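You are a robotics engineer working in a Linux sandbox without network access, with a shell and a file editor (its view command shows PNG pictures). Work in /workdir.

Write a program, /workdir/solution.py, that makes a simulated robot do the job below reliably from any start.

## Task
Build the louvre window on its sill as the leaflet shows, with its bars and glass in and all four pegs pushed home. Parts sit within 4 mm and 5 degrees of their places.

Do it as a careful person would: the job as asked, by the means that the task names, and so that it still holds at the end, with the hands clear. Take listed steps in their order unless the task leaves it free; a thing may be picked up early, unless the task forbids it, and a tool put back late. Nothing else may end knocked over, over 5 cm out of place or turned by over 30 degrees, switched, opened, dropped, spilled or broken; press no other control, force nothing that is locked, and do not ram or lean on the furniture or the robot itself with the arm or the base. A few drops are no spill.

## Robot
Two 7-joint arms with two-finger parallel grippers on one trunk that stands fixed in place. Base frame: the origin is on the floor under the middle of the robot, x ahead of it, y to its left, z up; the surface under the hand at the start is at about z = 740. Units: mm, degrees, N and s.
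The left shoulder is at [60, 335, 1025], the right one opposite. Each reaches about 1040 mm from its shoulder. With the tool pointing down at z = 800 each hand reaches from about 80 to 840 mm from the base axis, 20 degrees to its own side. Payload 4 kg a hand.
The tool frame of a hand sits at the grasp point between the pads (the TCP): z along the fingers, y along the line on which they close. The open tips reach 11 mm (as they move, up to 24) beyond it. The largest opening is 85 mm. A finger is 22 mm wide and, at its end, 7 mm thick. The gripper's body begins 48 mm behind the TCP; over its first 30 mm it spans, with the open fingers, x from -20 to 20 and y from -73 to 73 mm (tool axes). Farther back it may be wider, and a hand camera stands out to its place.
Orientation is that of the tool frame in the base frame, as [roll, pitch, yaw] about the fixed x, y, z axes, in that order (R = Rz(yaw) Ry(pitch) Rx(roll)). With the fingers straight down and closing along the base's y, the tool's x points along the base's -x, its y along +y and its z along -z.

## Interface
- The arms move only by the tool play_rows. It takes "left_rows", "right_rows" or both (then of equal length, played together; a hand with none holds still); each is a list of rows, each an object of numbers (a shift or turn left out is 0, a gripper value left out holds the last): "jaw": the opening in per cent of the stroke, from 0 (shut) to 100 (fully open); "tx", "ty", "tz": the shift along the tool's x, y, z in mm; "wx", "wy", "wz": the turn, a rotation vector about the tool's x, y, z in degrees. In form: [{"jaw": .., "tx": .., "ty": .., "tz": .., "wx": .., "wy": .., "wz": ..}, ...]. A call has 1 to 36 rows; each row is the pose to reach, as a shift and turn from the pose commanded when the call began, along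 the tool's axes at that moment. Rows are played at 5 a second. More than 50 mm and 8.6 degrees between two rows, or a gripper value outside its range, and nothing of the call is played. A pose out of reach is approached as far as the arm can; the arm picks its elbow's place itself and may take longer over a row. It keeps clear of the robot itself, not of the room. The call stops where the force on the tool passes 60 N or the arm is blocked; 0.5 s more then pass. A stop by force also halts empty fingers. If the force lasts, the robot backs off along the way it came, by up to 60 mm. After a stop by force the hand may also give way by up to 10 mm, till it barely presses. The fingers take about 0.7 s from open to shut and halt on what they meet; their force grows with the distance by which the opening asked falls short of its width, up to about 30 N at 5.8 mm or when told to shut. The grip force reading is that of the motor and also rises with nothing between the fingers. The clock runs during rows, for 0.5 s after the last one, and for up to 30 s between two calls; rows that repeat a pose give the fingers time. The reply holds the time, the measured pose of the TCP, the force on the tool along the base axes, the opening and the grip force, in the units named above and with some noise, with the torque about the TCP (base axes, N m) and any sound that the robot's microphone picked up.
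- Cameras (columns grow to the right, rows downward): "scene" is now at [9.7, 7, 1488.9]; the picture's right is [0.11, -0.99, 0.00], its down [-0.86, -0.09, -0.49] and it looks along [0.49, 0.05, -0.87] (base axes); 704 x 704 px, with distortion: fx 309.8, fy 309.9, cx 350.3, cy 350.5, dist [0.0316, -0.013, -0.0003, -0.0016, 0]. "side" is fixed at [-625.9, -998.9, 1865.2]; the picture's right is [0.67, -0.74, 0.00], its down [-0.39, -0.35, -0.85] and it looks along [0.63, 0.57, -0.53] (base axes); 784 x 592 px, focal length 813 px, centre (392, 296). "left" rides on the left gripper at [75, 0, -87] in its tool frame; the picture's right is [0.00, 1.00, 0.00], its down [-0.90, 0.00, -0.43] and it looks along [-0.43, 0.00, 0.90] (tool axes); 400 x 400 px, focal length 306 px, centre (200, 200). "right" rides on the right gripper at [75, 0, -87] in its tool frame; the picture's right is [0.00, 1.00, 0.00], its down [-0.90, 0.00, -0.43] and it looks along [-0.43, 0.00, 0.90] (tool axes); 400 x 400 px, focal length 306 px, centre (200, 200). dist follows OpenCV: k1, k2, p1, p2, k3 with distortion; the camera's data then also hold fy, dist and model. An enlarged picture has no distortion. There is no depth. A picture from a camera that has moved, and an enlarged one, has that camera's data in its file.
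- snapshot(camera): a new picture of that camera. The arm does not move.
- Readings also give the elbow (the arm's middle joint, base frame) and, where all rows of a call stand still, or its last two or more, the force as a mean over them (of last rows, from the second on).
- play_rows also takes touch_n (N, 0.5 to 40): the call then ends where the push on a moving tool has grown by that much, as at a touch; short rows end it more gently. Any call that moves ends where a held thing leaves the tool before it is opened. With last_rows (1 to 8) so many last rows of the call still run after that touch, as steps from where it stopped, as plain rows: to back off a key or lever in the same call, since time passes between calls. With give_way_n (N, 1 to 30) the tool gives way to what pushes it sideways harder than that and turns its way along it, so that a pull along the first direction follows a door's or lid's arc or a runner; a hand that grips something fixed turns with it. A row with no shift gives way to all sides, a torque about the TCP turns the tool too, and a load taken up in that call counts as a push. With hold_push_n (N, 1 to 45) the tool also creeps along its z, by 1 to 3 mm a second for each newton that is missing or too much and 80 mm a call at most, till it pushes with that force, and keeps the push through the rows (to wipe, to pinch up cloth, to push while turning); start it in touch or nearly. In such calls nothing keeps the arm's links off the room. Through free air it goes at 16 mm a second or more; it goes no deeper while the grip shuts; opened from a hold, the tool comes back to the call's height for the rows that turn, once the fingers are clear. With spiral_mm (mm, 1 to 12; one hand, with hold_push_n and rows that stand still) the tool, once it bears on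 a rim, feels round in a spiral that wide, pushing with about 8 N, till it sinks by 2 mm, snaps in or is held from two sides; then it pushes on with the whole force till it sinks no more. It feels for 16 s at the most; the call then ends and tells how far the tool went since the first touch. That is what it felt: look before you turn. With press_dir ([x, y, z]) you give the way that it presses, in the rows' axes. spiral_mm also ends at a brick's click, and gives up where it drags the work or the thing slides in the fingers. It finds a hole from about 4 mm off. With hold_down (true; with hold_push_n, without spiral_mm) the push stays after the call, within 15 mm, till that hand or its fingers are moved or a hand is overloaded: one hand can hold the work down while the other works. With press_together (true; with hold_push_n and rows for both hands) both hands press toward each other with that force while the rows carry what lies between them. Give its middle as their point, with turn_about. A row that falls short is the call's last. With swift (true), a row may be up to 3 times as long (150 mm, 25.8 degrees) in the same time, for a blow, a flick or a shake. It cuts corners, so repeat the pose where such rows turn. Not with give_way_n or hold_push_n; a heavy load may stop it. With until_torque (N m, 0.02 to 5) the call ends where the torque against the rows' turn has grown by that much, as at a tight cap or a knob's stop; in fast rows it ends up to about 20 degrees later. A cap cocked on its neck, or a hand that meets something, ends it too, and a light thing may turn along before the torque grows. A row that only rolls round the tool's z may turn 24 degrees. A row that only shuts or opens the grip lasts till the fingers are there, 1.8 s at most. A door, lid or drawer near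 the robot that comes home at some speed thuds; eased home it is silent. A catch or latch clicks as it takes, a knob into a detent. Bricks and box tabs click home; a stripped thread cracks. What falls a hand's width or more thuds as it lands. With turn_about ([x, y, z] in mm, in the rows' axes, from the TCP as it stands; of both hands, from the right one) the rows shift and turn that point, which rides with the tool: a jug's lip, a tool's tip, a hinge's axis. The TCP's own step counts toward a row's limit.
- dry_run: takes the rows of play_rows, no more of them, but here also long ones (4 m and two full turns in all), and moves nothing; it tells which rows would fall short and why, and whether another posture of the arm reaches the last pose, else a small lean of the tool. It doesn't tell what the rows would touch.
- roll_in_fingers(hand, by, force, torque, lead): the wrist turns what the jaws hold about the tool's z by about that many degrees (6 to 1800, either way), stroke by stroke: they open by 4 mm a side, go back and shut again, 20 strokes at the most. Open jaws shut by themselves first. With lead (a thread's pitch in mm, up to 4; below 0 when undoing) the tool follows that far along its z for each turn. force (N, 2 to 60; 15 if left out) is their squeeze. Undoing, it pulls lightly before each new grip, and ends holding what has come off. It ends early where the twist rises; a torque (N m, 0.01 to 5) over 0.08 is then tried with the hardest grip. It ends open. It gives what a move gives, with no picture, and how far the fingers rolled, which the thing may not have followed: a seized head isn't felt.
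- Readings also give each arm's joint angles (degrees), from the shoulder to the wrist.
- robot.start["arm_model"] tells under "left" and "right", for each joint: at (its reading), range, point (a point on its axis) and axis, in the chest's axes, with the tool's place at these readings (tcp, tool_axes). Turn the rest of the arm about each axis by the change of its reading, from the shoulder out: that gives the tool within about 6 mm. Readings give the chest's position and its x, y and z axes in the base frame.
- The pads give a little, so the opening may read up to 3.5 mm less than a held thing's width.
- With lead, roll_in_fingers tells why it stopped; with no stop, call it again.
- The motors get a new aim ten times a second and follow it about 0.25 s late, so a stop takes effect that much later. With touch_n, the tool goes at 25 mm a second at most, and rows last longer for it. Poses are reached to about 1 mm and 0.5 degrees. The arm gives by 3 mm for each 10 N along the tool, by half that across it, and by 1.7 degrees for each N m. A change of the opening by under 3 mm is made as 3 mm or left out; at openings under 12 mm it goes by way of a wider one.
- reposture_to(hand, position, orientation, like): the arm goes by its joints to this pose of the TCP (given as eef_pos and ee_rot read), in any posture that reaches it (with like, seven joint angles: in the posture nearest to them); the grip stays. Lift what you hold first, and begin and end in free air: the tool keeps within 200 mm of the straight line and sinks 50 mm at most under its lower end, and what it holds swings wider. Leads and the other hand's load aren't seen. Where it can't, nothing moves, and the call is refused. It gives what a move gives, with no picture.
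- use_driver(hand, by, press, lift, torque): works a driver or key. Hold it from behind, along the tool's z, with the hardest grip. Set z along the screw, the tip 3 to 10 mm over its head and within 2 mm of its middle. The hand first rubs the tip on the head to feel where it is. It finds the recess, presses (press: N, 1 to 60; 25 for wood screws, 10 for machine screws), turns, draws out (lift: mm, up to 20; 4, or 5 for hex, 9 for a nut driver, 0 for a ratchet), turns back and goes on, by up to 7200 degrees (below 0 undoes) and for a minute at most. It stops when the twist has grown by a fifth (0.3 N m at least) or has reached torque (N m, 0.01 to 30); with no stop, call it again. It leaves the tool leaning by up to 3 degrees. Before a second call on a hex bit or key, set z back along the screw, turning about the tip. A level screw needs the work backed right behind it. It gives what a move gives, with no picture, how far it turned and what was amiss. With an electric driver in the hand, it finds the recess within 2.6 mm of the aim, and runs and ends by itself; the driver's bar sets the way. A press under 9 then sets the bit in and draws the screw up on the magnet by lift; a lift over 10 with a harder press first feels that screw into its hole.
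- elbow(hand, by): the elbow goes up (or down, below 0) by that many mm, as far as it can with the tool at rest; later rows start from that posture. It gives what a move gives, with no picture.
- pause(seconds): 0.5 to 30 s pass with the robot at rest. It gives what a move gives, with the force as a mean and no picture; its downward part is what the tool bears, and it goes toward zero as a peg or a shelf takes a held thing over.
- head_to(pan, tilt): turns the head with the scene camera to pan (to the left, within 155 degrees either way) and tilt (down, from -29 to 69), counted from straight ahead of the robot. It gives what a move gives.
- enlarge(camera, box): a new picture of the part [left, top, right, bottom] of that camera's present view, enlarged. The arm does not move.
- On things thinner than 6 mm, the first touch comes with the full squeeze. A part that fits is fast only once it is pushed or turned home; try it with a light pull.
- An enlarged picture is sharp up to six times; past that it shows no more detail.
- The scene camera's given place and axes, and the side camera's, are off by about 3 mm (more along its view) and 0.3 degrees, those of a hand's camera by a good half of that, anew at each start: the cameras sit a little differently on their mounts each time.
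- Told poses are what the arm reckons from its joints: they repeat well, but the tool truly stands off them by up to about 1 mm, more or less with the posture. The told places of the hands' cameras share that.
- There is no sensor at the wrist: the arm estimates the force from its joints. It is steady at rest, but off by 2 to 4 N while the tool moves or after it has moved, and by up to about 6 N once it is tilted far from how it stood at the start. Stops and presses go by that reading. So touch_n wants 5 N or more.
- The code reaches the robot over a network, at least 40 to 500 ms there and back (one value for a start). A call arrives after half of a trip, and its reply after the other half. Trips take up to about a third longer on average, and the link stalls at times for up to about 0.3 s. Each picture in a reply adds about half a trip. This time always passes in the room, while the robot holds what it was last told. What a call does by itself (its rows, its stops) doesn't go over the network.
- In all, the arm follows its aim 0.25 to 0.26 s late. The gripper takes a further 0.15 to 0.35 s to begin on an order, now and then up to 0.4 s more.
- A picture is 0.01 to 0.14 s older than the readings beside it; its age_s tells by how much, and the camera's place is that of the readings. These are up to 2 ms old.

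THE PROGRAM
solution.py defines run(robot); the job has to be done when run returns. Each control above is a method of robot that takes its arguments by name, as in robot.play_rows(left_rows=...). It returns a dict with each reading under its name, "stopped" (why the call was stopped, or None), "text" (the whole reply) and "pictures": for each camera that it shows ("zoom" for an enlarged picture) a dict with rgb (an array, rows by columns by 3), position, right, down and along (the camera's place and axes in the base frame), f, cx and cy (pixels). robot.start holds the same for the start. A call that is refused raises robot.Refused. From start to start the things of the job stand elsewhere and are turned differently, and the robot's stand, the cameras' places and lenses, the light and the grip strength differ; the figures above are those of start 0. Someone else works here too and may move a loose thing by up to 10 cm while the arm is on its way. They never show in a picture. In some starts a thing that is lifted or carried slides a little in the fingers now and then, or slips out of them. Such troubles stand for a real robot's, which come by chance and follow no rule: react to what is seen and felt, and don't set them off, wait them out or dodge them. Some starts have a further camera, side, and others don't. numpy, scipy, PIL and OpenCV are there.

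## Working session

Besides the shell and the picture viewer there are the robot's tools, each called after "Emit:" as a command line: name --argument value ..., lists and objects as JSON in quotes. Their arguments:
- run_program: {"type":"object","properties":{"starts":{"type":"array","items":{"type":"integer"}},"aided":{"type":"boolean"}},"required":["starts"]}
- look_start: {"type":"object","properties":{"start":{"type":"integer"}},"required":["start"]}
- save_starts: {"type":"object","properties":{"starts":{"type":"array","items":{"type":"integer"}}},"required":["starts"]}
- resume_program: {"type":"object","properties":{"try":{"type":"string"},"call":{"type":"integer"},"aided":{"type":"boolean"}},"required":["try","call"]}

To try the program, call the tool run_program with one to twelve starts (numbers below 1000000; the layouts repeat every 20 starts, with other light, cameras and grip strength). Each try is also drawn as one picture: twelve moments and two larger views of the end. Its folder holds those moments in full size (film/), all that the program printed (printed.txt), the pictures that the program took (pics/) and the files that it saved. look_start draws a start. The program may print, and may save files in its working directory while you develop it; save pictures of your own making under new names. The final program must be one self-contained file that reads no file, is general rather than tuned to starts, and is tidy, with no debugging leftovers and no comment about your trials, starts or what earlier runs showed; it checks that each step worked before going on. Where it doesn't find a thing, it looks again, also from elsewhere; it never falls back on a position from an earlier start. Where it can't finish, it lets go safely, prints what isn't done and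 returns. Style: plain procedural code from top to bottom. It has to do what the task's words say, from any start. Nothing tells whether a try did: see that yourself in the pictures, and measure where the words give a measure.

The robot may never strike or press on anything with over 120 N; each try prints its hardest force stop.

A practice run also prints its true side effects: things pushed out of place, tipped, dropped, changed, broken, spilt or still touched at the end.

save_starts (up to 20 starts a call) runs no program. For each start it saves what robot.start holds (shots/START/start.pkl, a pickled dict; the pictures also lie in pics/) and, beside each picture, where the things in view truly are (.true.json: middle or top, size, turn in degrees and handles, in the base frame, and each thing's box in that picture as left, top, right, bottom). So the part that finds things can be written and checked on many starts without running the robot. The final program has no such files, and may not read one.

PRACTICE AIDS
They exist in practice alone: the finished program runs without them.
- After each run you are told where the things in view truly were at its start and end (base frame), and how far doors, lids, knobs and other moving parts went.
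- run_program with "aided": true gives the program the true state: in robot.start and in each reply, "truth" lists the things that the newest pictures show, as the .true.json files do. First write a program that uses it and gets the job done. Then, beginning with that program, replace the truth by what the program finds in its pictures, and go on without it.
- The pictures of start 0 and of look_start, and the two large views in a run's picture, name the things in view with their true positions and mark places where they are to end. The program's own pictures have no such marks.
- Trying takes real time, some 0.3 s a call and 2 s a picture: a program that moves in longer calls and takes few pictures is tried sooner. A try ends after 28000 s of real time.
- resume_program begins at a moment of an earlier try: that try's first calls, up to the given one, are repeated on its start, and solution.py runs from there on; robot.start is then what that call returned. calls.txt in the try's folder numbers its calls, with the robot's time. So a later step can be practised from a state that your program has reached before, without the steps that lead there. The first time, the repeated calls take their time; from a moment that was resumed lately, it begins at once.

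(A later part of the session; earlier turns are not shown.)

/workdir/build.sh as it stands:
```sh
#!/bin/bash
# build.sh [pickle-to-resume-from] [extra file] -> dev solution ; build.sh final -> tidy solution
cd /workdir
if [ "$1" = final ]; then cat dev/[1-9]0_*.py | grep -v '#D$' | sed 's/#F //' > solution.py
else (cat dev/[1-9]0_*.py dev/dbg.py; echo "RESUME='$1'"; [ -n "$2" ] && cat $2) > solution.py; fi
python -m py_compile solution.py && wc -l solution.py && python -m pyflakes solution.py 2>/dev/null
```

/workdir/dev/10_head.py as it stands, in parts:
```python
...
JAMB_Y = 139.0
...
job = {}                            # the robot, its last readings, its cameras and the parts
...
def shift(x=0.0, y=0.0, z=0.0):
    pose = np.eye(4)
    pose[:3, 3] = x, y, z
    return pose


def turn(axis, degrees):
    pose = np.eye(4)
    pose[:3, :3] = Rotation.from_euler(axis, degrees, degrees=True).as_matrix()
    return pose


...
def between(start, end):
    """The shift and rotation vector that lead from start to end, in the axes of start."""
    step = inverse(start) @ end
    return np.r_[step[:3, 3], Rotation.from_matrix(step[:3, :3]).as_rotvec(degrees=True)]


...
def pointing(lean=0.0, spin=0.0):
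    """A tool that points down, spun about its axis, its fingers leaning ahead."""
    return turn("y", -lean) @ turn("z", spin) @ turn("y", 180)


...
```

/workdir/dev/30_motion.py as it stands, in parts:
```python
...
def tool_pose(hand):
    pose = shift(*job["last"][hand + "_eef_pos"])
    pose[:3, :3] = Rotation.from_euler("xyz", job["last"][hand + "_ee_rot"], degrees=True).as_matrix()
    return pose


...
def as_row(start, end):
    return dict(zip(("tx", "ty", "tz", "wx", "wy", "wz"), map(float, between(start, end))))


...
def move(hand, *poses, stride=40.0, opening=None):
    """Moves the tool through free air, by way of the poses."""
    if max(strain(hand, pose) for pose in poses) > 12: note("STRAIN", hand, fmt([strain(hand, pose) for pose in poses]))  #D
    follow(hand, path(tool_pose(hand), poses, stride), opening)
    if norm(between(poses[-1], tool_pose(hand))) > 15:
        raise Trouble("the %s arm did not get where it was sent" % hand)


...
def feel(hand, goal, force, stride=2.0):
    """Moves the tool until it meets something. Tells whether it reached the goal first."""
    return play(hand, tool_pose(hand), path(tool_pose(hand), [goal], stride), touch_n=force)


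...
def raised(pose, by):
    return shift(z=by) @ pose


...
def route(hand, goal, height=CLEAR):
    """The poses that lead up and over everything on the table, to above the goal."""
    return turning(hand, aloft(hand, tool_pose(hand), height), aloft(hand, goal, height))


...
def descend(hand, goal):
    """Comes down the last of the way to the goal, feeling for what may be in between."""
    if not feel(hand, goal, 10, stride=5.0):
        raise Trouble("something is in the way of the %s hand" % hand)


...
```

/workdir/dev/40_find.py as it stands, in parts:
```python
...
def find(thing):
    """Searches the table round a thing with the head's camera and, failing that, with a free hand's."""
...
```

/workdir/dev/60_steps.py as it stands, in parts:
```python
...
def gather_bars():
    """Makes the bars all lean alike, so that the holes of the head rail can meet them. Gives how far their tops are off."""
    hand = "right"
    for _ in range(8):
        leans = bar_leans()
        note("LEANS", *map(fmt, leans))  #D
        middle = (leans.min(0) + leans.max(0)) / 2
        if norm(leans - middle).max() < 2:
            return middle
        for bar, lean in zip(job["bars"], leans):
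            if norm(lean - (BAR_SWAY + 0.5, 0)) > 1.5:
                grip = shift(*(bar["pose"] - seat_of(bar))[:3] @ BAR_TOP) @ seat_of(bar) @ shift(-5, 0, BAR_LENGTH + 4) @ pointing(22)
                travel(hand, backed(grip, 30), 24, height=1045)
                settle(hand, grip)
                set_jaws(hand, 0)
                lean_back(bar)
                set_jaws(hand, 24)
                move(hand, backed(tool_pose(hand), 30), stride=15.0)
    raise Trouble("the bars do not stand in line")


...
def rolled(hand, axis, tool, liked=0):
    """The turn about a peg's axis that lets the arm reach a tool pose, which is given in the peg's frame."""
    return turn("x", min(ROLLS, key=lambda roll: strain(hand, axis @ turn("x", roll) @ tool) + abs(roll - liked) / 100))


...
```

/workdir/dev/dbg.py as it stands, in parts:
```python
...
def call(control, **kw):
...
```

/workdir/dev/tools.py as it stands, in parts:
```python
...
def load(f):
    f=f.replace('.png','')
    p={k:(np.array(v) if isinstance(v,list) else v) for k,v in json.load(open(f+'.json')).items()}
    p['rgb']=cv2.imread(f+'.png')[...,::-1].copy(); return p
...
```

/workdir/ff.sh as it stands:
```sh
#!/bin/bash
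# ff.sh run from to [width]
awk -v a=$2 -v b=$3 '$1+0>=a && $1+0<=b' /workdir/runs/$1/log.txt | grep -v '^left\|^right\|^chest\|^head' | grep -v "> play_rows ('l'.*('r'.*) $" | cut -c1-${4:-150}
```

```bash
cd /workdir; ./ff.sh 078_start111 548 606 210
```

```text
548 press [0.0 0.0 0.0 2.4 0.5 0.3] [0.0 0.0 0.0 -0.2 -0.7 -0.3] [0.2 0.0 0.0 0.1 0.1 0.5] [179.9, -19.2, -94.5] [169.5, 12.3, 172.8]
549 press [0.0 0.0 0.0 6.3 -0.6 0.6] [0.0 0.0 -0.0 0.1 -0.3 -0.7] [0.2 -0.1 0.2 1.2 1.1 0.3] [179.9, -19.2, -94.5] [169.5, 12.4, 172.8]
550 press [0.0 0.0 0.0 10.1 -0.9 0.3] [-0.0 -0.0 0.0 0.5 -0.1 -0.6] [0.2 -0.1 0.0 0.9 0.3 0.5] [179.9, -19.2, -94.5] [169.6, 12.3, 172.9]
551 eased 10.1 of -0.2 lag 0.5 push -0.9 [0.0 0.0 0.0 10.3 -0.9 0.4] [0.1 -0.1 0.0 0.9 0.3 0.5] [40.9, 46.2, -28.3, 48.0, 27.8, 75.2, 111.4]
553 grip peg [2.3 -0.4 1.5] [15.0, 38.8, -49.4, 85.1, 37.8, 30.4, 96.8]
555    > play_rows ('r', '[463.7 188.3 1013.4]', '[6.8 -2.1 0.2]', 14.8) 
558 sight [557, 558] [2.3 0.0 -3.7 0.0 11.8 0.1] held [0.79 0.82 0.99] [0.99 0.00] anchors [0.21 0.05] ['[-0.1 0.0 -0.4]', '[-0.0 -0.0 -0.0]']
558 TROUBLE the peg or its place is not to be seen where it should be
558 time_s: 1106.8
558 ==== SAVE trouble558 call 558
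563    > play_rows ('r', '[456.5 192.9 1095.5]', '[3.4 -1.9 0.4]', 0.0) stopped in row 4 (right hand): the held thing left the tool
564 TROUBLE the peg slipped out of the fingers
564 time_s: 1117.5
564 ==== SAVE trouble564 call 564
569 spot sill [569] [594.1 51.0 780.0][0.00 0.00 -5.97] [-6.9 3.9 0.0 0.0 0.0 -1.2] 0.35
570 spot sill [570] [567.3 60.0 780.0][0.00 0.00 7.58] [-34.4 10.6 -0.0 -0.0 0.0 12.3] 0.86
571 spot sill [571] [567.4 59.9 780.0][0.00 0.00 7.60] [0.1 -0.1 -0.0 0.0 0.0 0.0] 0.86
572 spot sill [572] [567.4 60.0 780.0][0.00 0.00 7.59] [-0.0 0.1 -0.0 0.0 0.0 -0.0] 0.89
572 inspect peg 572 [-21.4 2.6 0.8 -0.0 0.1 -4.5] [0.64 0.46 0.56 1.00] 1.00
573 spot sill [573] [567.4 60.0 780.0][0.00 0.00 7.59] [0.0 0.0 -0.0 0.0 0.0 0.0] 0.87
573 inspect peg 573 [-21.4 2.6 0.8 -0.0 0.1 -4.5] [0.66 0.36 0.56 0.96] 1.00
573 ==== SAVE peg3_1 call 573
575 spot sill [575] [567.6 59.9 780.0][0.00 0.00 7.60] [0.1 -0.1 0.0 0.0 0.0 0.0] 0.89
577 grip peg [1.0 -1.7 1.5] [32.2, 46.1, -55.1, 61.7, 47.8, 75.2, 101.9]
578 aside [0.0 0.0 0.0] roll 10
579    > play_rows ('r', '[396.6 181.8 1012.4]', '[8.4 -3.1 -3.4]', 14.8) 
579 SHORT right [-2.9 -2.6 6.0 0.4 -0.1 -0.1] [32.9, 42.2, -55.3, 70.3, 46.5, 72.2, 95.2] 0
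580    > play_rows ('r', '[390.5 183.9 1074.5]', '[0.7 -0.9 0.7]', 0.0) stopped in row 3 (right hand): the held thing left the tool
581 TROUBLE the peg slipped out of the fingers
581 time_s: 1148.6
581 ==== SAVE trouble581 call 581
586 spot sill [586] [564.5 66.8 780.0][0.00 0.00 5.73] [-2.2 7.2 0.0 0.0 0.0 -1.9] 0.40
587 spot sill [587] [540.6 67.4 780.0][0.00 0.00 17.09] [-25.7 11.0 -0.0 -0.0 -0.0 9.5] 0.89
588 spot sill [588] [540.8 67.4 780.0][0.00 0.00 17.09] [0.1 -0.1 -0.0 -0.0 0.0 -0.0] 0.93
589 spot sill [589] [540.8 67.3 780.0][0.00 0.00 17.09] [-0.0 -0.0 -0.0 -0.0 0.0 -0.0] 0.91
589 inspect peg 589 [-21.2 2.5 0.7 0.0 0.1 -4.2] [0.53 0.46 0.63 1.00] 1.00
590 spot sill [590] [540.8 67.4 780.0][0.00 0.00 17.09] [0.0 0.0 -0.0 -0.0 0.0 -0.0] 0.90
590 inspect peg 590 [-21.2 2.5 0.7 0.0 0.1 -4.2] [0.56 0.47 0.63 1.00] 1.00
590 ==== SAVE peg3_2 call 590
592 spot sill [592] [540.8 67.4 780.0][0.00 0.00 17.10] [0.0 0.0 -0.0 0.0 0.0 0.0] 0.83
594 grip peg [1.3 -0.6 0.3] [28.6, 41.3, -57.3, 72.1, 44.1, 69.7, 107.3]
595 aside [0.0 0.0 0.0] roll 10
596    > play_rows ('r', '[351.7 157.7 1012.4]', '[8.2 -1.3 -2.7]', 14.8) 
596 SHORT right [-2.3 -3.8 5.8 0.3 0.1 -0.2] [28.8, 36.9, -57.9, 80.9, 42.8, 66.5, 101.2] 0
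597    > play_rows ('r', '[347.3 159.0 1072.7]', '[1.5 -1.0 0.8]', 0.0) stopped in row 3 (right hand): the held thing left the tool
598 TROUBLE the peg slipped out of the fingers
598 time_s: 1179.6
598 ==== SAVE trouble598 call 598
603 spot sill [603] [536.4 71.3 780.0][0.00 0.00 18.91] [-3.1 5.0 0.0 -0.0 -0.0 1.8] 0.42
604 spot sill [604] [512.9 69.5 780.0][0.00 0.00 26.64] [-26.0 10.2 -0.0 0.0 0.0 9.5] 0.90
605 spot sill [605] [513.0 69.5 780.0][0.00 0.00 26.64] [0.0 -0.1 -0.0 0.0 0.0 0.0] 0.94
606 spot sill [606] [513.0 69.5 780.0][0.00 0.00 26.64] [0.0 0.0 -0.0 0.0 0.0 0.0] 0.95
606 inspect peg 606 [-21.2 2.4 0.6 0.0 0.1 -3.7] [0.44 0.44 0.53 1.00] 1.00
```

```bash
cd /workdir; cat > dev/hook3.py <<'E'
def true_sill():
    t=[t for t in job['last'].get('truth',[]) if t['name']=='window sill'][0]
    return np.r_[t['centre'][:2],t['yaw']]
def back2(y,spin,dz):
    seat = job['sill']['pose']@shift(-62,y,-15)
    tool = shift(11.5+124, 0, dz) @ pointing(0, 90+spin) @ shift(z=-24)
    R=rolled("left", seat, tool, -19 if y > 0 else 0)
    goal = seat @ R @ tool
    behind = shift(*9 * seat[:3, 0]) @ goal
    move('left',*route('left',raised(behind, 30)),raised(behind, 30),opening=0)
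    descend("left", behind)
    feel("left", shift(*(1+11*np.sin(np.radians(abs(spin))))*seat[:3,0])@goal, 6, stride=1.0)
    return seat[:3,0],between(np.eye(4),R)[3]
def build():
  n=0
  for rep in range(4):
    for spin,dz in((0,-3),(12,-3),(0,-9)):
        n+=1; y=JAMB_Y*(-1)**n
        find(job['sill'])
        way,roll=back2(y,spin,dz); start=tool_pose('left'); last=true_sill(); first=last; kicks=[]
        for i in range(14):
            t=tool_pose('left'); rows=[]
            for j in range(9):
                d=0.06*(9*i+j)
                rows+=[as_row(t,shift(*-way*k)@start) for k in (d,d,d-1.2,d-1.2)]
            r=call('play_rows',left_rows=rows)
            now=true_sill()
            if np.abs(now-last).max()>2: kicks.append((i,now-last)); break
            last=now
        print(rep,'spin',spin,'dz',dz,'y',y,'roll %.0f'%roll,'moved',last-first,'kicks',kicks)
E
./build.sh /workdir/runs/080_start126/job_peg2_0.pkl dev/hook3.py
```

```text
2013 solution.py
```

Emit:
resume_program --try "080_start126" --call 302 --aided true

```text
start 126: the program ran to its end; ended at 1961 s after 229 calls; force stops 0; side effects: vent sill is still touched; picture: runs/085_start126/film.png
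truly, at the start (base frame, mm): window sill middle [592.0, 39.0, 760.0], turned -92.0 degrees; left jamb middle [459.0, 322.0, 885.0], turned -93.0 degrees; right jamb middle [580.0, 328.0, 885.0], turned -93.0 degrees; burglar bar middle [455.0, -211.0, 875.0], turned -89.0 degrees; burglar bar middle [497.0, -204.0, 875.0], turned -89.0 degrees; burglar bar middle [539.0, -209.0, 875.0], turned -89.0 degrees; burglar bar middle [581.0, -202.0, 875.0], turned -89.0 degrees; burglar bar middle [622.0, -207.0, 875.0], turned -89.0 degrees; glass blade middle [518.0, 525.0, 788.0], turned 22.0 degrees; glass blade middle [531.0, 491.0, 788.0], turned 22.0 degrees; glass blade middle [544.0, 458.0, 788.0], turned 22.0 degrees; head rail middle [371.0, 36.0, 756.0], turned -91.0 degrees; frame peg middle [540.0, -300.0, 763.0], turned -95.0 degrees; frame peg middle [537.0, -332.0, 763.0], turned -95.0 degrees; frame peg middle [534.0, -364.0, 763.0], turned -95.0 degrees; frame peg middle [531.0, -396.0, 763.0], turned -95.0 degrees
truly, at the end (base frame, mm): window sill middle [514.0, 47.0, 760.0], turned -85.0 degrees; left jamb middle [469.0, 176.0, 885.0], turned -85.0 degrees; right jamb middle [493.0, -87.0, 885.0], turned -85.0 degrees; burglar bar middle [493.0, 134.0, 877.0], turned -82.0 degrees; burglar bar middle [500.0, 93.0, 877.0], turned -76.0 degrees; burglar bar middle [498.0, 49.0, 877.0], turned -76.0 degrees; burglar bar middle [502.0, 5.0, 877.0], turned -76.0 degrees; burglar bar middle [507.0, -42.0, 877.0], turned -76.0 degrees; glass blade middle [518.0, 525.0, 788.0], turned 22.0 degrees; glass blade middle [531.0, 491.0, 788.0], turned 22.0 degrees; glass blade middle [544.0, 458.0, 788.0], turned 22.0 degrees; head rail middle [371.0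, 36.0, 756.0], turned -91.0 degrees; frame peg middle [540.0, -301.0, 763.0], turned -95.0 degrees; frame peg middle [537.0, -332.0, 763.0], turned -95.0 degrees; frame peg middle [534.0, -364.0, 763.0], turned -95.0 degrees; frame peg middle [456.0, 182.0, 765.0], turned -85.0 degrees
0 spin 0 dz -3 y -139.0 roll -27 moved [-3.  0. -2.] kicks []
0 spin 12 dz -3 y 139.0 roll -19 moved [-2.  0.  1.] kicks []
0 spin 0 dz -9 y -139.0 roll -27 moved [0. 0. 0.] kicks [(3, array([-33.,   3.,   9.]))]
1 spin 0 dz -3 y 139.0 roll -19 moved [-2.  0.  2.] kicks []
1 spin 12 dz -3 y -139.0 roll -10 moved [-3.  0. -1.] kicks []
1 spin 0 dz -9 y 139.0 roll -19 moved [-3.  0.  2.] kicks []
2 spin 0 dz -3 y -139.0 roll -10 moved [-3. -1. -1.] kicks []
2 spin 12 dz -3 y 139.0 roll -19 moved [-2.  0.  1.] kicks []
2 spin 0 dz -9 y -139.0 roll -10 moved [-3.  0. -2.] kicks []
3 spin 0 dz -3 y 139.0 roll -19 moved [-3.  1.  1.] kicks []
3 spin 12 dz -3 y -139.0 roll -10 moved [-3. -1. -2.] kicks []
3 spin 0 dz -9 y 139.0 roll -19 moved [-3.  0.  1.] kicks []
Not in place: head rail, glass blade, glass blade, glass blade, peg, peg, peg.
```

```bash
cd /workdir; python - <<'E'
s=open('dev/hook3.py').read()
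s=s[:s.index('def build')]+'''def build():
  n=0
  for rep in range(6):
    for spin,dz in((0,-3),(12,-3),(-12,-3)) if rep%2 else ((0,-3),(12,-3),(0,-3)):
        n+=1; y=JAMB_Y*(-1 if true_sill()[2]>-92 else 1) if n>1 else -JAMB_Y
        find(job['sill'])
        way,roll=back2(y,spin,dz); start=tool_pose('left'); last=true_sill(); first=last; kicks=[]
        for i in range(12):
            t=tool_pose('left'); rows=[]
            for j in range(36):
                d=0.008*(36*i+j)
                rows+=[as_row(t,shift(*-way*d)@start@turn('z',1.5*np.sin(j*np.pi/9))@shift(z=24)@turn('x',0.8*np.sin((36*i+j)*.13))@shift(z=-24))]
            r=call('play_rows',left_rows=rows)
            now=true_sill()
            if np.abs(now-last).max()>2: kicks.append((i,now-last)); break
            last=now
        print(rep,'spin',spin,'dz',dz,'y',y,'roll %.0f'%roll,'moved',last-first,'kicks',kicks)
'''
open('dev/hook3.py','w').write(s)
E
./build.sh /workdir/runs/080_start126/job_peg2_0.pkl dev/hook3.py
```

```text
2013 solution.py
```

Emit:
resume_program --try "080_start126" --call 302 --aided true

```text
start 126: the program ran to its end; ended at 2441 s after 313 calls; force stops 0; side effects: vent sill is still touched; picture: runs/086_start126/film.png
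truly, at the start (base frame, mm): window sill middle [592.0, 39.0, 760.0], turned -92.0 degrees; left jamb middle [459.0, 322.0, 885.0], turned -93.0 degrees; right jamb middle [580.0, 328.0, 885.0], turned -93.0 degrees; burglar bar middle [455.0, -211.0, 875.0], turned -89.0 degrees; burglar bar middle [497.0, -204.0, 875.0], turned -89.0 degrees; burglar bar middle [539.0, -209.0, 875.0], turned -89.0 degrees; burglar bar middle [581.0, -202.0, 875.0], turned -89.0 degrees; burglar bar middle [622.0, -207.0, 875.0], turned -89.0 degrees; glass blade middle [518.0, 525.0, 788.0], turned 22.0 degrees; glass blade middle [531.0, 491.0, 788.0], turned 22.0 degrees; glass blade middle [544.0, 458.0, 788.0], turned 22.0 degrees; head rail middle [371.0, 36.0, 756.0], turned -91.0 degrees; frame peg middle [540.0, -300.0, 763.0], turned -95.0 degrees; frame peg middle [537.0, -332.0, 763.0], turned -95.0 degrees; frame peg middle [534.0, -364.0, 763.0], turned -95.0 degrees; frame peg middle [531.0, -396.0, 763.0], turned -95.0 degrees
truly, at the end (base frame, mm): window sill middle [516.0, 42.0, 760.0], turned -92.0 degrees; left jamb middle [488.0, 176.0, 885.0], turned -92.0 degrees; right jamb middle [478.0, -89.0, 885.0], turned -92.0 degrees; burglar bar middle [503.0, 128.0, 877.0], turned -83.0 degrees; burglar bar middle [508.0, 84.0, 877.0], turned -83.0 degrees; burglar bar middle [500.0, 40.0, 877.0], turned -83.0 degrees; burglar bar middle [498.0, -4.0, 877.0], turned -83.0 degrees; burglar bar middle [497.0, -48.0, 877.0], turned -83.0 degrees; glass blade middle [518.0, 525.0, 788.0], turned 22.0 degrees; glass blade middle [531.0, 491.0, 788.0], turned 22.0 degrees; glass blade middle [544.0, 458.0, 788.0], turned 22.0 degrees; head rail middle [371.0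, 36.0, 756.0], turned -91.0 degrees; frame peg middle [540.0, -301.0, 763.0], turned -95.0 degrees; frame peg middle [537.0, -332.0, 763.0], turned -95.0 degrees; frame peg middle [534.0, -364.0, 763.0], turned -95.0 degrees; frame peg middle [476.0, 184.0, 765.0], turned -92.0 degrees
0 spin 0 dz -3 y -139.0 roll -27 moved [0. 0. 0.] kicks [(2, array([-32.,   4.,   9.]))]
0 spin 12 dz -3 y -139.0 roll -19 moved [-2. -1. -1.] kicks []
0 spin 0 dz -3 y -139.0 roll -19 moved [-1.  0. -1.] kicks []
1 spin 0 dz -3 y -139.0 roll -19 moved [-2.  0. -1.] kicks []
1 spin 12 dz -3 y -139.0 roll -10 moved [-1.  0. -1.] kicks []
1 spin -12 dz -3 y -139.0 roll -10 moved [-2.  0.  0.] kicks []
2 spin 0 dz -3 y -139.0 roll -10 moved [-2.  0.  0.] kicks []
2 spin 12 dz -3 y 139.0 roll -19 moved [-1.  0.  0.] kicks []
2 spin 0 dz -3 y 139.0 roll -19 moved [-1.  1.  1.] kicks []
3 spin 0 dz -3 y -139.0 roll -10 moved [-1.  0. -1.] kicks []
3 spin 12 dz -3 y 139.0 roll -19 moved [-1.  0.  1.] kicks []
3 spin -12 dz -3 y -139.0 roll -10 moved [-1.  0. -1.] kicks []
4 spin 0 dz -3 y 139.0 roll -19 moved [-1.  0.  0.] kicks [(10, array([-2., -5.,  1.]))]
4 spin 12 dz -3 y -139.0 roll -10 moved [-2.  0. -1.] kicks []
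4 spin 0 dz -3 y 139.0 roll -19 moved [-1.  0.  0.] kicks []
5 spin 0 dz -3 y 139.0 roll -19 moved [-2.  1.  1.] kicks []
5 spin 12 dz -3 y -139.0 roll -10 moved [-2.  0. -1.] kicks []
5 spin -12 dz -3 y -139.0 roll -10 moved [-2.  0. -1.] kicks []
Not in place: head rail, glass blade, glass blade, glass blade, peg, peg, peg.
```

```bash
cd /workdir; python - <<'E'
s=open('dev/hook3.py').read()
s=s.replace('R=rolled("left", seat, tool, -19 if y > 0 else 0)','R=turn("x",-27)')
s=s.replace("for rep in range(6):","for rep in range(1):").replace("((0,-3),(12,-3),(-12,-3)) if rep%2 else ((0,-3),(12,-3),(0,-3))","((12,-3),(-12,-3),(12,-3),(-12,-3),(12,-3),(-12,-3),(0,-3),(0,-3))")
s=s.replace("y=JAMB_Y*(-1 if true_sill()[2]>-92 else 1) if n>1 else -JAMB_Y","y=-JAMB_Y").replace("range(12)","range(8)")
open('dev/hook3.py','w').write(s)
E
./build.sh /workdir/runs/080_start126/job_peg2_0.pkl dev/hook3.py
```

```text
2013 solution.py
```

Emit:
resume_program --try "080_start126" --call 302 --aided true

```text
start 126: the program ran to its end; ended at 1127 s after 107 calls; force stops 0; side effects: vent sill is still touched; picture: runs/087_start126/film.png
truly, at the start (base frame, mm): window sill middle [592.0, 39.0, 760.0], turned -92.0 degrees; left jamb middle [459.0, 322.0, 885.0], turned -93.0 degrees; right jamb middle [580.0, 328.0, 885.0], turned -93.0 degrees; burglar bar middle [455.0, -211.0, 875.0], turned -89.0 degrees; burglar bar middle [497.0, -204.0, 875.0], turned -89.0 degrees; burglar bar middle [539.0, -209.0, 875.0], turned -89.0 degrees; burglar bar middle [581.0, -202.0, 875.0], turned -89.0 degrees; burglar bar middle [622.0, -207.0, 875.0], turned -89.0 degrees; glass blade middle [518.0, 525.0, 788.0], turned 22.0 degrees; glass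 blade middle [531.0, 491.0, 788.0], turned 22.0 degrees; glass blade middle [544.0, 458.0, 788.0], turned 22.0 degrees; head rail middle [371.0, 36.0, 756.0], turned -91.0 degrees; frame peg middle [540.0, -300.0, 763.0], turned -95.0 degrees; frame peg middle [537.0, -332.0, 763.0], turned -95.0 degrees; frame peg middle [534.0, -364.0, 763.0], turned -95.0 degrees; frame peg middle [531.0, -396.0, 763.0], turned -95.0 degrees
truly, at the end (base frame, mm): window sill middle [559.0, 47.0, 760.0], turned -97.0 degrees; left jamb middle [542.0, 182.0, 885.0], turned -97.0 degrees; right jamb middle [509.0, -80.0, 885.0], turned -97.0 degrees; burglar bar middle [554.0, 139.0, 877.0], turned -88.0 degrees; burglar bar middle [551.0, 92.0, 877.0], turned -89.0 degrees; burglar bar middle [543.0, 52.0, 877.0], turned -88.0 degrees; burglar bar middle [538.0, 8.0, 877.0], turned -104.0 degrees; burglar bar middle [538.0, -36.0, 877.0], turned -88.0 degrees; glass blade middle [518.0, 525.0, 788.0], turned 22.0 degrees; glass blade middle [531.0, 491.0, 788.0], turned 22.0 degrees; glass blade middle [544.0, 458.0, 788.0], turned 22.0 degrees; head rail middle [371.0, 36.0, 756.0], turned -91.0 degrees; frame peg middle [540.0, -301.0, 763.0], turned -95.0 degrees; frame peg middle [537.0, -332.0, 763.0], turned -95.0 degrees; frame peg middle [534.0, -364.0, 763.0], turned -95.0 degrees; frame peg middle [531.0, 191.0, 764.0], turned -97.0 degrees
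0 spin 12 dz -3 y -139.0 roll -27 moved [0. 0. 0.] kicks [(3, array([-16.,   3.,   4.]))]
0 spin -12 dz -3 y -139.0 roll -27 moved [-1.  0.  0.] kicks []
0 spin 12 dz -3 y -139.0 roll -27 moved [-1.  0. -1.] kicks []
0 spin -12 dz -3 y -139.0 roll -27 moved [-1.  0.  0.] kicks []
0 spin 12 dz -3 y -139.0 roll -27 moved [-1. -1.  0.] kicks []
0 spin -12 dz -3 y -139.0 roll -27 moved [-1.  0. -1.] kicks []
0 spin 0 dz -3 y -139.0 roll -27 moved [-2.  0. -1.] kicks []
0 spin 0 dz -3 y -139.0 roll -27 moved [-1.  0. -1.] kicks []
Not in place: head rail, glass blade, glass blade, glass blade, peg, peg, peg.
```

```bash
cd /workdir; head -c 600 runs/084_start126/calls.txt; echo; tail -52 runs/084_start126/calls.txt | head -16 | cut -c1-200; echo; tail -108 runs/087_start126/calls.txt | head -14 | cut -c1-200; ./ff.sh 080_start126 312 338 220
```

```text
1 3.1 s play_rows
2 6.1 s reposture_to
3 8.9 s play_rows
4 9.1 s enlarge
5 10.6 s enlarge
6 11.1 s enlarge
7 12.2 s enlarge
8 12.8 s enlarge
9 14.0 s enlarge
10 14.5 s enlarge
11 15.6 s enlarge
12 16.1 s enlarge
13 17.2 s enlarge
14 17.9 s enlarge
15 21.0 s play_rows
16 21.1 s enlarge
17 23.1 s play_rows
18 23.2 s enlarge
19 26.0 s play_rows
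20 26.1 s enlarge
21 30.1 s play_rows
22 30.3 s enlarge
23 32.9 s play_rows
24 33.0 s enlarge
25 35.0 s play_rows
26 35.2 s enlarge
27 37.9 s play_rows
28 38.1 s enlarge
29 41.7 s play_rows
30 41.9 s enlarge
31 42.1 s enlarge
32 42.5 s enlarge
33 52.4 s en
326 563.4 s play_rows
327 565.1 s play_rows
328 566.8 s play_rows
329 568.4 s play_rows
330 570.1 s play_rows
331 571.8 s play_rows
332 573.4 s play_rows
333 575.1 s play_rows
334 576.7 s play_rows
335 578.4 s play_rows
336 580.1 s play_rows
337 581.9 s play_rows
338 583.5 s play_rows
339 585.2 s play_rows
340 586.9 s play_rows
341 588.5 s play_rows

302 520.1 s enlarge
303 520.4 s enlarge
304 521.4 s enlarge
305 527.5 s play_rows
306 529.5 s play_rows
307 531.6 s play_rows
308 539.5 s play_rows
309 547.3 s play_rows
310 555.2 s play_rows
311 563.1 s play_rows
312 568.9 s play_rows
313 569.1 s enlarge
314 570.0 s enlarge
315 576.1 s play_rows
312 check 312 0.89 334 0.99
315 check 315 0.82 220 0.98
318 backed [13.8 -1.9 -2.5] [2.6 -0.7 0.1] [11.6, 72.2, -42.3, 48.3, 17.7, 55.9, 62.1] [453.0, 257.0, 1157.1]
321 sight [320, 321] [-0.4 -0.3 -0.1 0.1 0.1 0.3] held [1.00] [1.00 0.00] anchors [1.00 0.99] ['[-0.4 -1.1 -0.6]', '[-0.0 0.0 -0.0]']
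324 lined [-1.09 -0.41 0.03] [-0.21 0.22 0.03] [13.6, 44.5, -37.6, 114.8, 68.9, 38.1, 75.4]
324 in [-14.06 -0.52 0.22 -0.21 0.22 0.03] [-5.3 -0.5 -0.3]
325    > play_rows ('r', '[448.3 -84.7 777.5]', '[0.2 2.1 -0.8]', 14.3) stopped in row 8 (right hand): TOUCH
326 in [-6.85 0.33 1.89 -0.11 0.02 0.25] [-0.7 1.6 -1.0]
330 sight [329, 330] [0.2 1.0 -0.4 0.0 0.1 0.3] held [1.00] [1.00 0.00] anchors [0.50 0.46] ['[-0.0 0.0 -0.1]', '[2.2 -1.4 1.6]']
330 TROUBLE the peg or its place is not to be seen where it should be
330 time_s: 564.3
330 ==== SAVE trouble330 call 330
336 spot sill [336] [581.4 36.4 780.0][-0.00 0.00 -2.74] [-8.1 -6.9 -0.0 -0.0 0.0 1.7] 0.41
337 spot sill [337] [561.2 47.3 780.0][0.00 0.00 7.21] [-29.1 2.4 0.0 -0.0 0.0 11.6] 0.92
338 spot sill [338] [561.2 47.3 780.0][0.00 0.00 7.21] [0.1 0.0 0.0 -0.0 0.0 0.0] 0.97
```

```bash
cd /workdir; ls runs/084_start126/film runs/084_start126; python -c "
import json,glob
for s in (1,6,7,10):
  for f in glob.glob('shots/%d/pics/*scene*.true.json'%s):
    d=json.load(open(f))
    d=d if isinstance(d,list) else d.get('things',d)
    print(s,[(t['name'],t.get('centre'),t.get('size'),t.get('yaw')) for t in d if t['name'] not in('burglar bar','frame peg','glass blade')])
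"
```

```text
runs/084_start126:
calls.txt
film
film.png
log.txt
pics
printed.txt
solution.py
views.pkl

runs/084_start126/film:
00_519s.png
01_519s.png
02_547s.png
03_547s.png
04_577s.png
05_577s.png
06_608s.png
07_608s.png
08_642s.png
09_642s.png
10_648s.png
11_648s.png
1 [('window sill', [602.0, 60.0, 760.0], [370.0, 124.0, 40.0], -92.0), ('left jamb', [464.0, 300.0, 885.0], [41.0, 60.0, 268.0], -87.0), ('right jamb', [583.0, 319.0, 885.0], [41.0, 60.0, 268.0], -87.0), ('head rail', [443.0, 63.0, 756.0], [350.0, 58.0, 32.0], -79.0)]
6 [('window sill', [592.0, 39.0, 760.0], [370.0, 124.0, 40.0], -92.0), ('left jamb', [459.0, 322.0, 885.0], [41.0, 60.0, 268.0], -93.0), ('right jamb', [580.0, 328.0, 885.0], [41.0, 60.0, 268.0], -93.0), ('head rail', [371.0, 36.0, 756.0], [350.0, 58.0, 32.0], -91.0)]
7 [('window sill', [584.0, 49.0, 760.0], [370.0, 124.0, 40.0], -91.0), ('left jamb', [468.0, 301.0, 885.0], [41.0, 60.0, 268.0], -84.0), ('right jamb', [586.0, 327.0, 885.0], [41.0, 60.0, 268.0], -84.0), ('head rail', [366.0, 47.0, 756.0], [350.0, 58.0, 32.0], -92.0)]
10 [('window sill', [595.0, 43.0, 760.0], [370.0, 124.0, 40.0], -108.0), ('left jamb', [401.0, 302.0, 885.0], [41.0, 60.0, 268.0], -92.0), ('right jamb', [522.0, 311.0, 885.0], [41.0, 60.0, 268.0], -92.0), ('head rail', [403.0, 60.0, 756.0], [350.0, 58.0, 32.0], -84.0)]
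```

View /workdir/runs/084_start126/film.png

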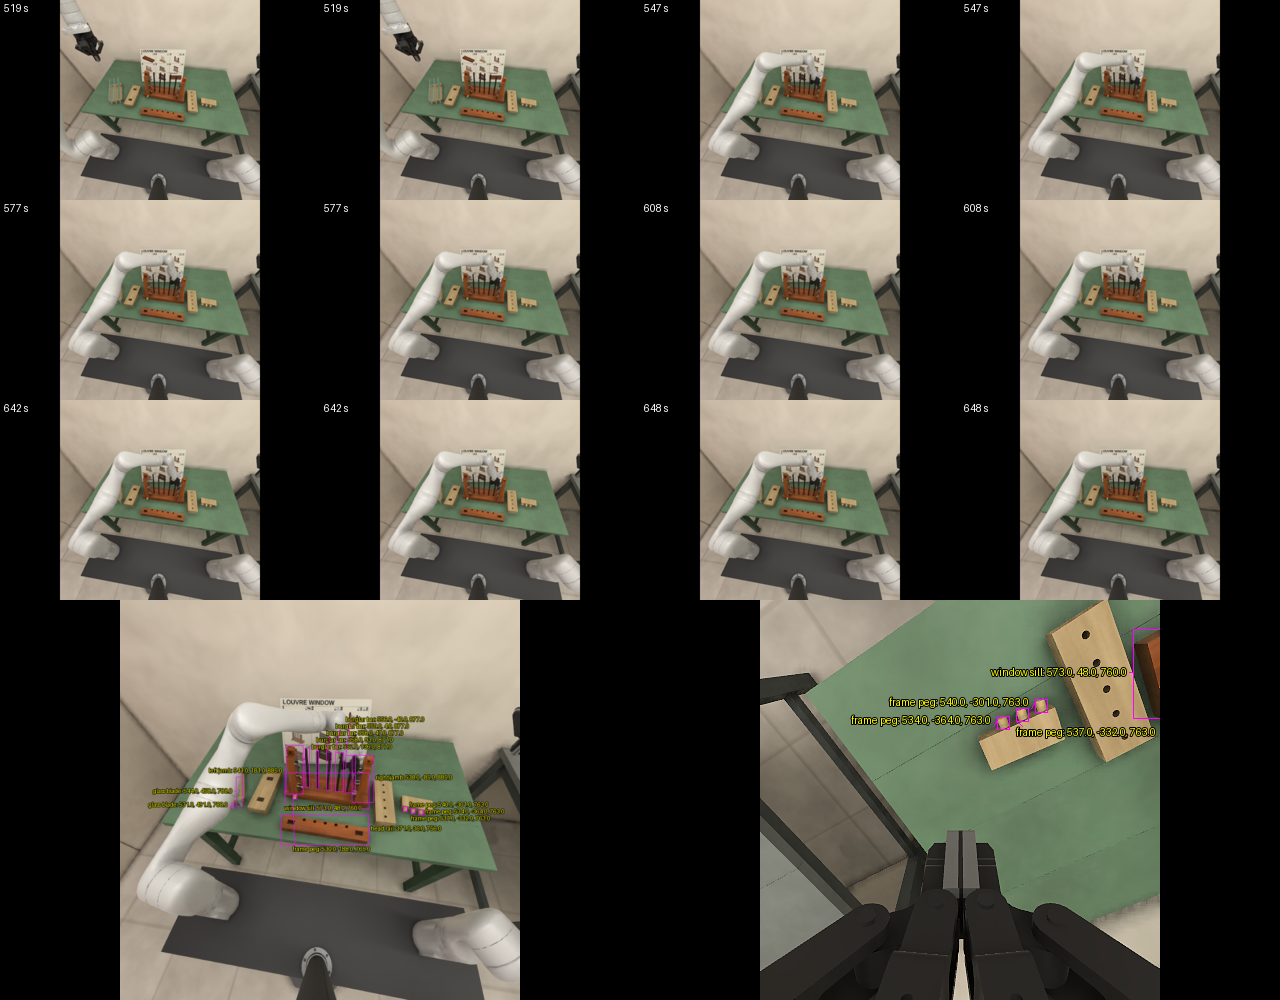

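```bash
cd /workdir; grep -h "inspect peg" runs/079_*/log.txt runs/080_*/log.txt | awk '{gsub(/[\[\]]/,""); if ($5<-3) print $5,$6,$7,$10}' | sort -n | uniq | awk '{printf "%s | ", $0} END{print ""}'; ./ff.sh 080_start120 330 372 200
```

```text
-43.7 1.4 -0.2 -1.7 | -43.7 1.4 -0.2 -1.8 | -42.8 0.5 -0.1 -0.8 | -42.8 0.7 -0.1 -1.1 | -42.8 7.5 -0.1 -9.6 | -42.8 7.6 -0.1 -9.6 | -42.0 1.1 -0.0 -1.1 | -42.0 1.3 -0.1 -1.2 | -41.7 0.7 -0.0 -0.8 | -41.7 0.8 -0.0 -1.0 | -40.9 1.7 0.1 -1.4 | -40.9 2.2 0.1 -3.2 | -40.8 0.5 0.1 -0.3 | -40.8 0.6 0.1 -0.4 | -40.7 1.2 0.1 -1.9 | -40.7 1.2 0.1 -2.0 | -40.7 1.3 0.1 -1.8 | -40.7 1.4 0.1 -1.8 | -40.7 1.4 0.1 -1.9 | -40.5 1.0 0.1 -1.1 | -40.4 1.0 0.1 -1.1 | -40.3 1.4 0.1 -1.3 | -40.2 1.6 0.1 -1.6 | -40.0 1.8 0.2 -1.8 | -40.0 1.9 0.2 -1.8 | -39.9 -0.7 0.1 0.6 | -39.9 0.8 0.3 -0.2 | -39.8 -0.2 0.2 0.4 | -39.8 0.3 0.2 -0.5 | -39.8 0.8 0.3 -0.2 | -39.7 -0.1 0.2 0.1 | -39.7 -0.4 0.1 0.1 | -39.6 0.2 0.3 0.2 | -39.6 0.3 0.3 0.2 | -39.6 0.6 0.2 -0.7 | -39.6 0.7 0.2 -0.9 | -39.6 0.9 0.3 -0.7 | -39.6 0.9 0.3 -0.8 | -39.6 1.9 0.2 -2.3 | -39.5 -0.2 0.3 0.4 | -39.5 1.8 0.2 -2.1 | -39.4 -0.1 0.3 0.4 | -39.3 0.8 0.2 -0.7 | -39.3 0.8 0.2 -0.8 | -39.0 0.8 0.2 -0.4 | -39.0 0.9 0.4 -0.4 | -38.8 -0.0 0.2 0.2 | -38.8 -0.1 0.2 0.3 | -38.8 0.6 0.2 -0.2 | -38.7 0.6 0.2 -0.3 | -38.5 0.4 0.3 -0.2 | -38.4 0.5 0.3 -0.2 | -38.0 0.6 0.3 -0.6 | -37.8 1.5 0.3 -1.6 | -37.8 1.6 0.3 -1.8 | -37.7 1.1 0.3 -1.0 | -37.6 1.3 0.3 -1.1 | -37.5 0.4 -0.2 -0.5 | -37.2 0.2 0.4 -0.2 | -37.2 1.5 0.6 -1.4 | -36.7 1.0 0.6 -0.9 | -36.7 1.0 0.6 -1.0 | -36.5 -0.0 0.8 0.6 | -36.5 -0.1 0.8 0.6 | -36.5 2.6 0.7 -3.1 | -36.4 1.6 0.7 -1.6 | -36.4 1.7 0.7 -1.6 | -35.6 0.5 0.5 -0.5 | -35.3 0.7 0.8 -0.1 | -35.3 0.7 0.8 -0.2 | -34.9 0.7 0.0 -0.4 | -34.5 1.2 0.0 -1.0 | -34.5 1.2 0.0 -1.1 | -34.4 1.3 0.0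 -1.7 | -34.4 1.6 0.0 -1.9 | -33.5 0.9 0.2 -0.5 | -32.7 1.0 0.2 -0.9 | -32.6 1.0 0.2 -1.0 | -32.3 -0.3 0.3 0.6 | -32.2 0.5 0.2 -0.4 | -32.1 0.7 0.2 -0.9 | -31.4 2.8 0.5 -3.7 | -31.3 2.7 0.5 -3.6 | -31.3 2.8 0.5 -3.6 | -31.3 2.8 0.5 -3.7 | -30.6 0.2 0.3 -0.1 | -30.0 0.5 -0.1 -0.7 | -27.3 1.2 0.1 -1.4 | -27.2 1.2 0.1 -1.5 | -23.0 3.8 0.0 -8.9 | -20.5 -0.4 0.0 0.5 | -20.5 -0.5 0.0 1.3 | -14.6 1.9 -0.1 -3.8 | -13.2 0.8 0.1 -1.4 | -13.1 0.8 0.1 -1.5 | 
330 press [0.0 0.0 0.0 2.3 -0.2 -0.6] [0.0 0.0 0.0 -0.1 0.1 0.6] [0.0 0.0 -0.1 -1.5 -0.2 0.6] [-179.6, -9.8, -93.3] [179.9, 20.0, 176.9]
331 press [0.0 0.0 0.0 6.2 -1.0 -0.1] [-0.0 0.0 -0.0 0.2 0.6 0.5] [0.0 0.2 -0.1 -4.0 -0.4 -0.6] [-179.6, -9.8, -93.3] [180.0, 19.9, 177.0]
332 press [0.0 0.0 0.0 6.5 -0.6 -0.9] [0.0 0.0 -0.0 4.1 0.2 1.2] [0.2 -0.1 -0.4 -8.6 1.1 -0.2] [-179.6, -9.8, -93.3] [179.9, 19.4, 177.1]
333 press [0.5 0.1 0.0 7.2 -0.8 -1.0] [-0.5 -0.1 -0.1 5.9 0.5 1.8] [1.3 -0.3 -0.4 -10.8 -0.1 0.3] [-179.5, -9.8, -93.3] [180.0, 19.2, 177.2]
334 press [1.9 0.3 0.3 8.8 0.1 -0.7] [-2.6 -0.3 -0.4 6.7 -0.4 2.0] [3.3 -0.6 -0.5 -13.2 0.3 -1.6] [-179.4, -9.8, -93.2] [179.9, 19.0, 177.2]
335 press [-4.5 -0.6 -0.5 18.1 -0.9 1.3] [0.9 0.5 0.1 -0.3 0.1 0.1] [-1.5 -0.1 2.0 -2.8 0.0 -2.0] [-179.7, -9.8, -93.3] [179.9, 19.9, 176.9]
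336 press [2.4 -0.7 0.1 22.1 -2.0 0.0] [0.7 0.6 0.1 -0.1 0.9 0.5] [-2.1 0.0 0.4 -2.1 -0.9 -1.9] [-179.7, -9.8, -93.3] [179.9, 19.9, 176.9]
337 press [-1.7 0.1 -0.1 24.0 -1.6 0.2] [1.2 0.2 0.3 0.2 0.6 -0.0] [-1.9 0.2 0.2 -3.3 -0.5 -1.3] [-179.7, -9.8, -93.3] [179.9, 19.9, 177.0]
338 press [1.1 0.2 0.1 28.4 -2.0 -1.0] [0.9 0.0 0.2 0.0 0.8 0.9] [-1.9 -0.4 0.1 -3.0 -0.1 1.1] [-179.7, -9.8, -93.3] [179.9, 19.9, 176.9]
339 press [-0.1 0.4 0.2 32.6 -1.1 -0.4] [0.5 -0.3 0.0 -0.3 -0.2 1.0] [-1.4 0.1 0.8 -3.0 1.2 0.6] [-179.7, -9.8, -93.3] [179.9, 19.9, 177.0]
340 press [-0.1 0.4 0.0 36.0 -2.2 0.6] [0.7 -0.5 0.2 0.4 0.5 0.2] [-1.4 0.1 0.7 -3.1 0.2 -0.1] [-179.7, -9.8, -93.3] [179.9, 19.9, 176.9]
341 press [0.0 -0.5 0.1 40.6 -2.4 0.5] [0.7 0.2 0.3 0.0 0.6 0.0] [-2.0 0.2 0.9 -1.4 -1.5 -0.1] [-179.7, -9.8, -93.3] [179.9, 19.9, 177.0]
342 press [0.1 -0.5 0.3 44.9 -3.2 -0.4] [0.6 0.5 0.1 -0.1 1.0 0.7] [-2.0 0.2 0.8 -1.6 -0.4 -0.3] [-179.7, -9.8, -93.3] [179.9, 19.9, 176.9]
343 press [0.2 0.3 0.2 49.8 -2.4 -0.1] [0.3 -0.1 0.2 -0.8 0.2 0.5] [-1.7 -0.4 1.3 -1.4 0.8 0.6] [-179.7, -9.8, -93.3] [179.9, 19.9, 176.9]
344 press [0.1 0.2 0.2 53.6 -3.5 -0.2] [0.2 -0.2 0.3 -0.4 1.0 0.8] [-1.6 -0.5 1.3 -2.6 1.3 -0.2] [-179.7, -9.8, -93.3] [179.9, 19.9, 176.9]
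345 press [-1.0 -0.8 0.1 57.5 -2.7 0.5] [1.1 0.6 0.5 -0.1 0.4 0.1] [-0.9 -0.7 1.2 -3.5 0.5 -0.9] [-179.7, -9.8, -93.3] [179.9, 19.9, 177.0]
346 eased 58.5 of 47.7 lag -0.1 push 3.5 [-1.7 -0.9 0.5 57.5 -2.8 0.4] [-1.8 -0.5 1.2 -3.3 0.6 -1.0] [18.5, 44.0, -36.4, 117.9, 80.4, 39.2, 61.6]
351 spot sill [351] [537.3 69.7 780.0][-0.00 0.00 -5.39] [1.4 6.8 0.0 0.0 -0.0 -2.2] 0.35
352 spot sill [352] [523.3 -10.5 780.0][-0.00 0.00 -0.80] [-8.1 -74.0 -0.0 -0.0 -0.0 2.4] 0.94
353 spot sill [353] [523.3 -10.4 780.0][-0.00 0.00 -0.80] [0.0 0.1 -0.0 -0.0 0.0 0.0] 0.97
354 spot sill [354] [523.3 -10.4 780.0][-0.00 0.00 -0.80] [-0.0 -0.0 -0.0 -0.0 0.0 -0.0] 0.96
354 inspect peg 354 [-42.8 7.5 -0.1 0.0 -0.0 -9.6] [0.56 0.88 0.74 0.62 0.47 0.51 0.61] 1.00
355 spot sill [355] [523.3 -10.4 780.0][-0.00 0.00 -0.80] [-0.0 -0.0 -0.0 -0.0 0.0 0.0] 0.95
355 inspect peg 355 [-42.8 7.6 -0.1 0.0 -0.0 -9.6] [0.65 0.88 0.69 0.62 0.53 0.49 0.58] 1.00
355 ==== SAVE peg2_2 call 355
356 spot head rail [356] [519.6 319.2 812.0][-0.00 -0.00 -89.93] [0.0 -0.0 -0.0 -0.0 -0.0 0.0] 0.98
357 spot head rail [357] [519.6 319.3 812.0][-0.00 -0.00 -89.92] [-0.1 0.0 -0.0 -0.0 -0.0 0.0] 0.99
359 check 359 0.77 307 0.96
362 check 362 0.77 249 0.98
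365 backed [12.3 -1.1 -3.0] [3.2 0.7 -1.9] [23.2, 66.1, -31.2, 53.9, 15.7, 52.9, 48.3] [415.1, 185.1, 1198.0]
369 press [0.0 0.0 0.0 0.0 0.0 0.0] [0.0 0.0 0.0 0.0 0.0 0.0] [0.0 0.0 0.0 0.0 0.0 0.0] [-179.8, -19.1, -90.9] [179.8, 19.9, 179.1]
370 press [0.0 0.0 0.0 2.0 0.2 0.1] [0.0 0.0 0.0 0.2 -0.2 -0.1] [0.0 -0.1 0.0 0.8 0.1 -0.4] [-179.8, -19.1, -90.9] [179.8, 19.9, 179.1]
371 press [0.0 0.0 0.0 5.8 0.2 -0.1] [-0.0 -0.0 0.0 0.6 -0.4 -0.0] [0.0 0.0 0.0 -1.1 -1.0 -1.5] [-179.8, -19.1, -90.9] [179.8, 19.9, 179.1]
372 press [0.0 0.0 0.0 7.4 0.1 -1.3] [-0.0 -0.0 0.0 3.2 -0.6 1.0] [0.1 0.0 -0.2 -5.1 -1.2 -1.0] [-179.8, -19.1, -90.9] [179.9, 19.8, 179.4]
```

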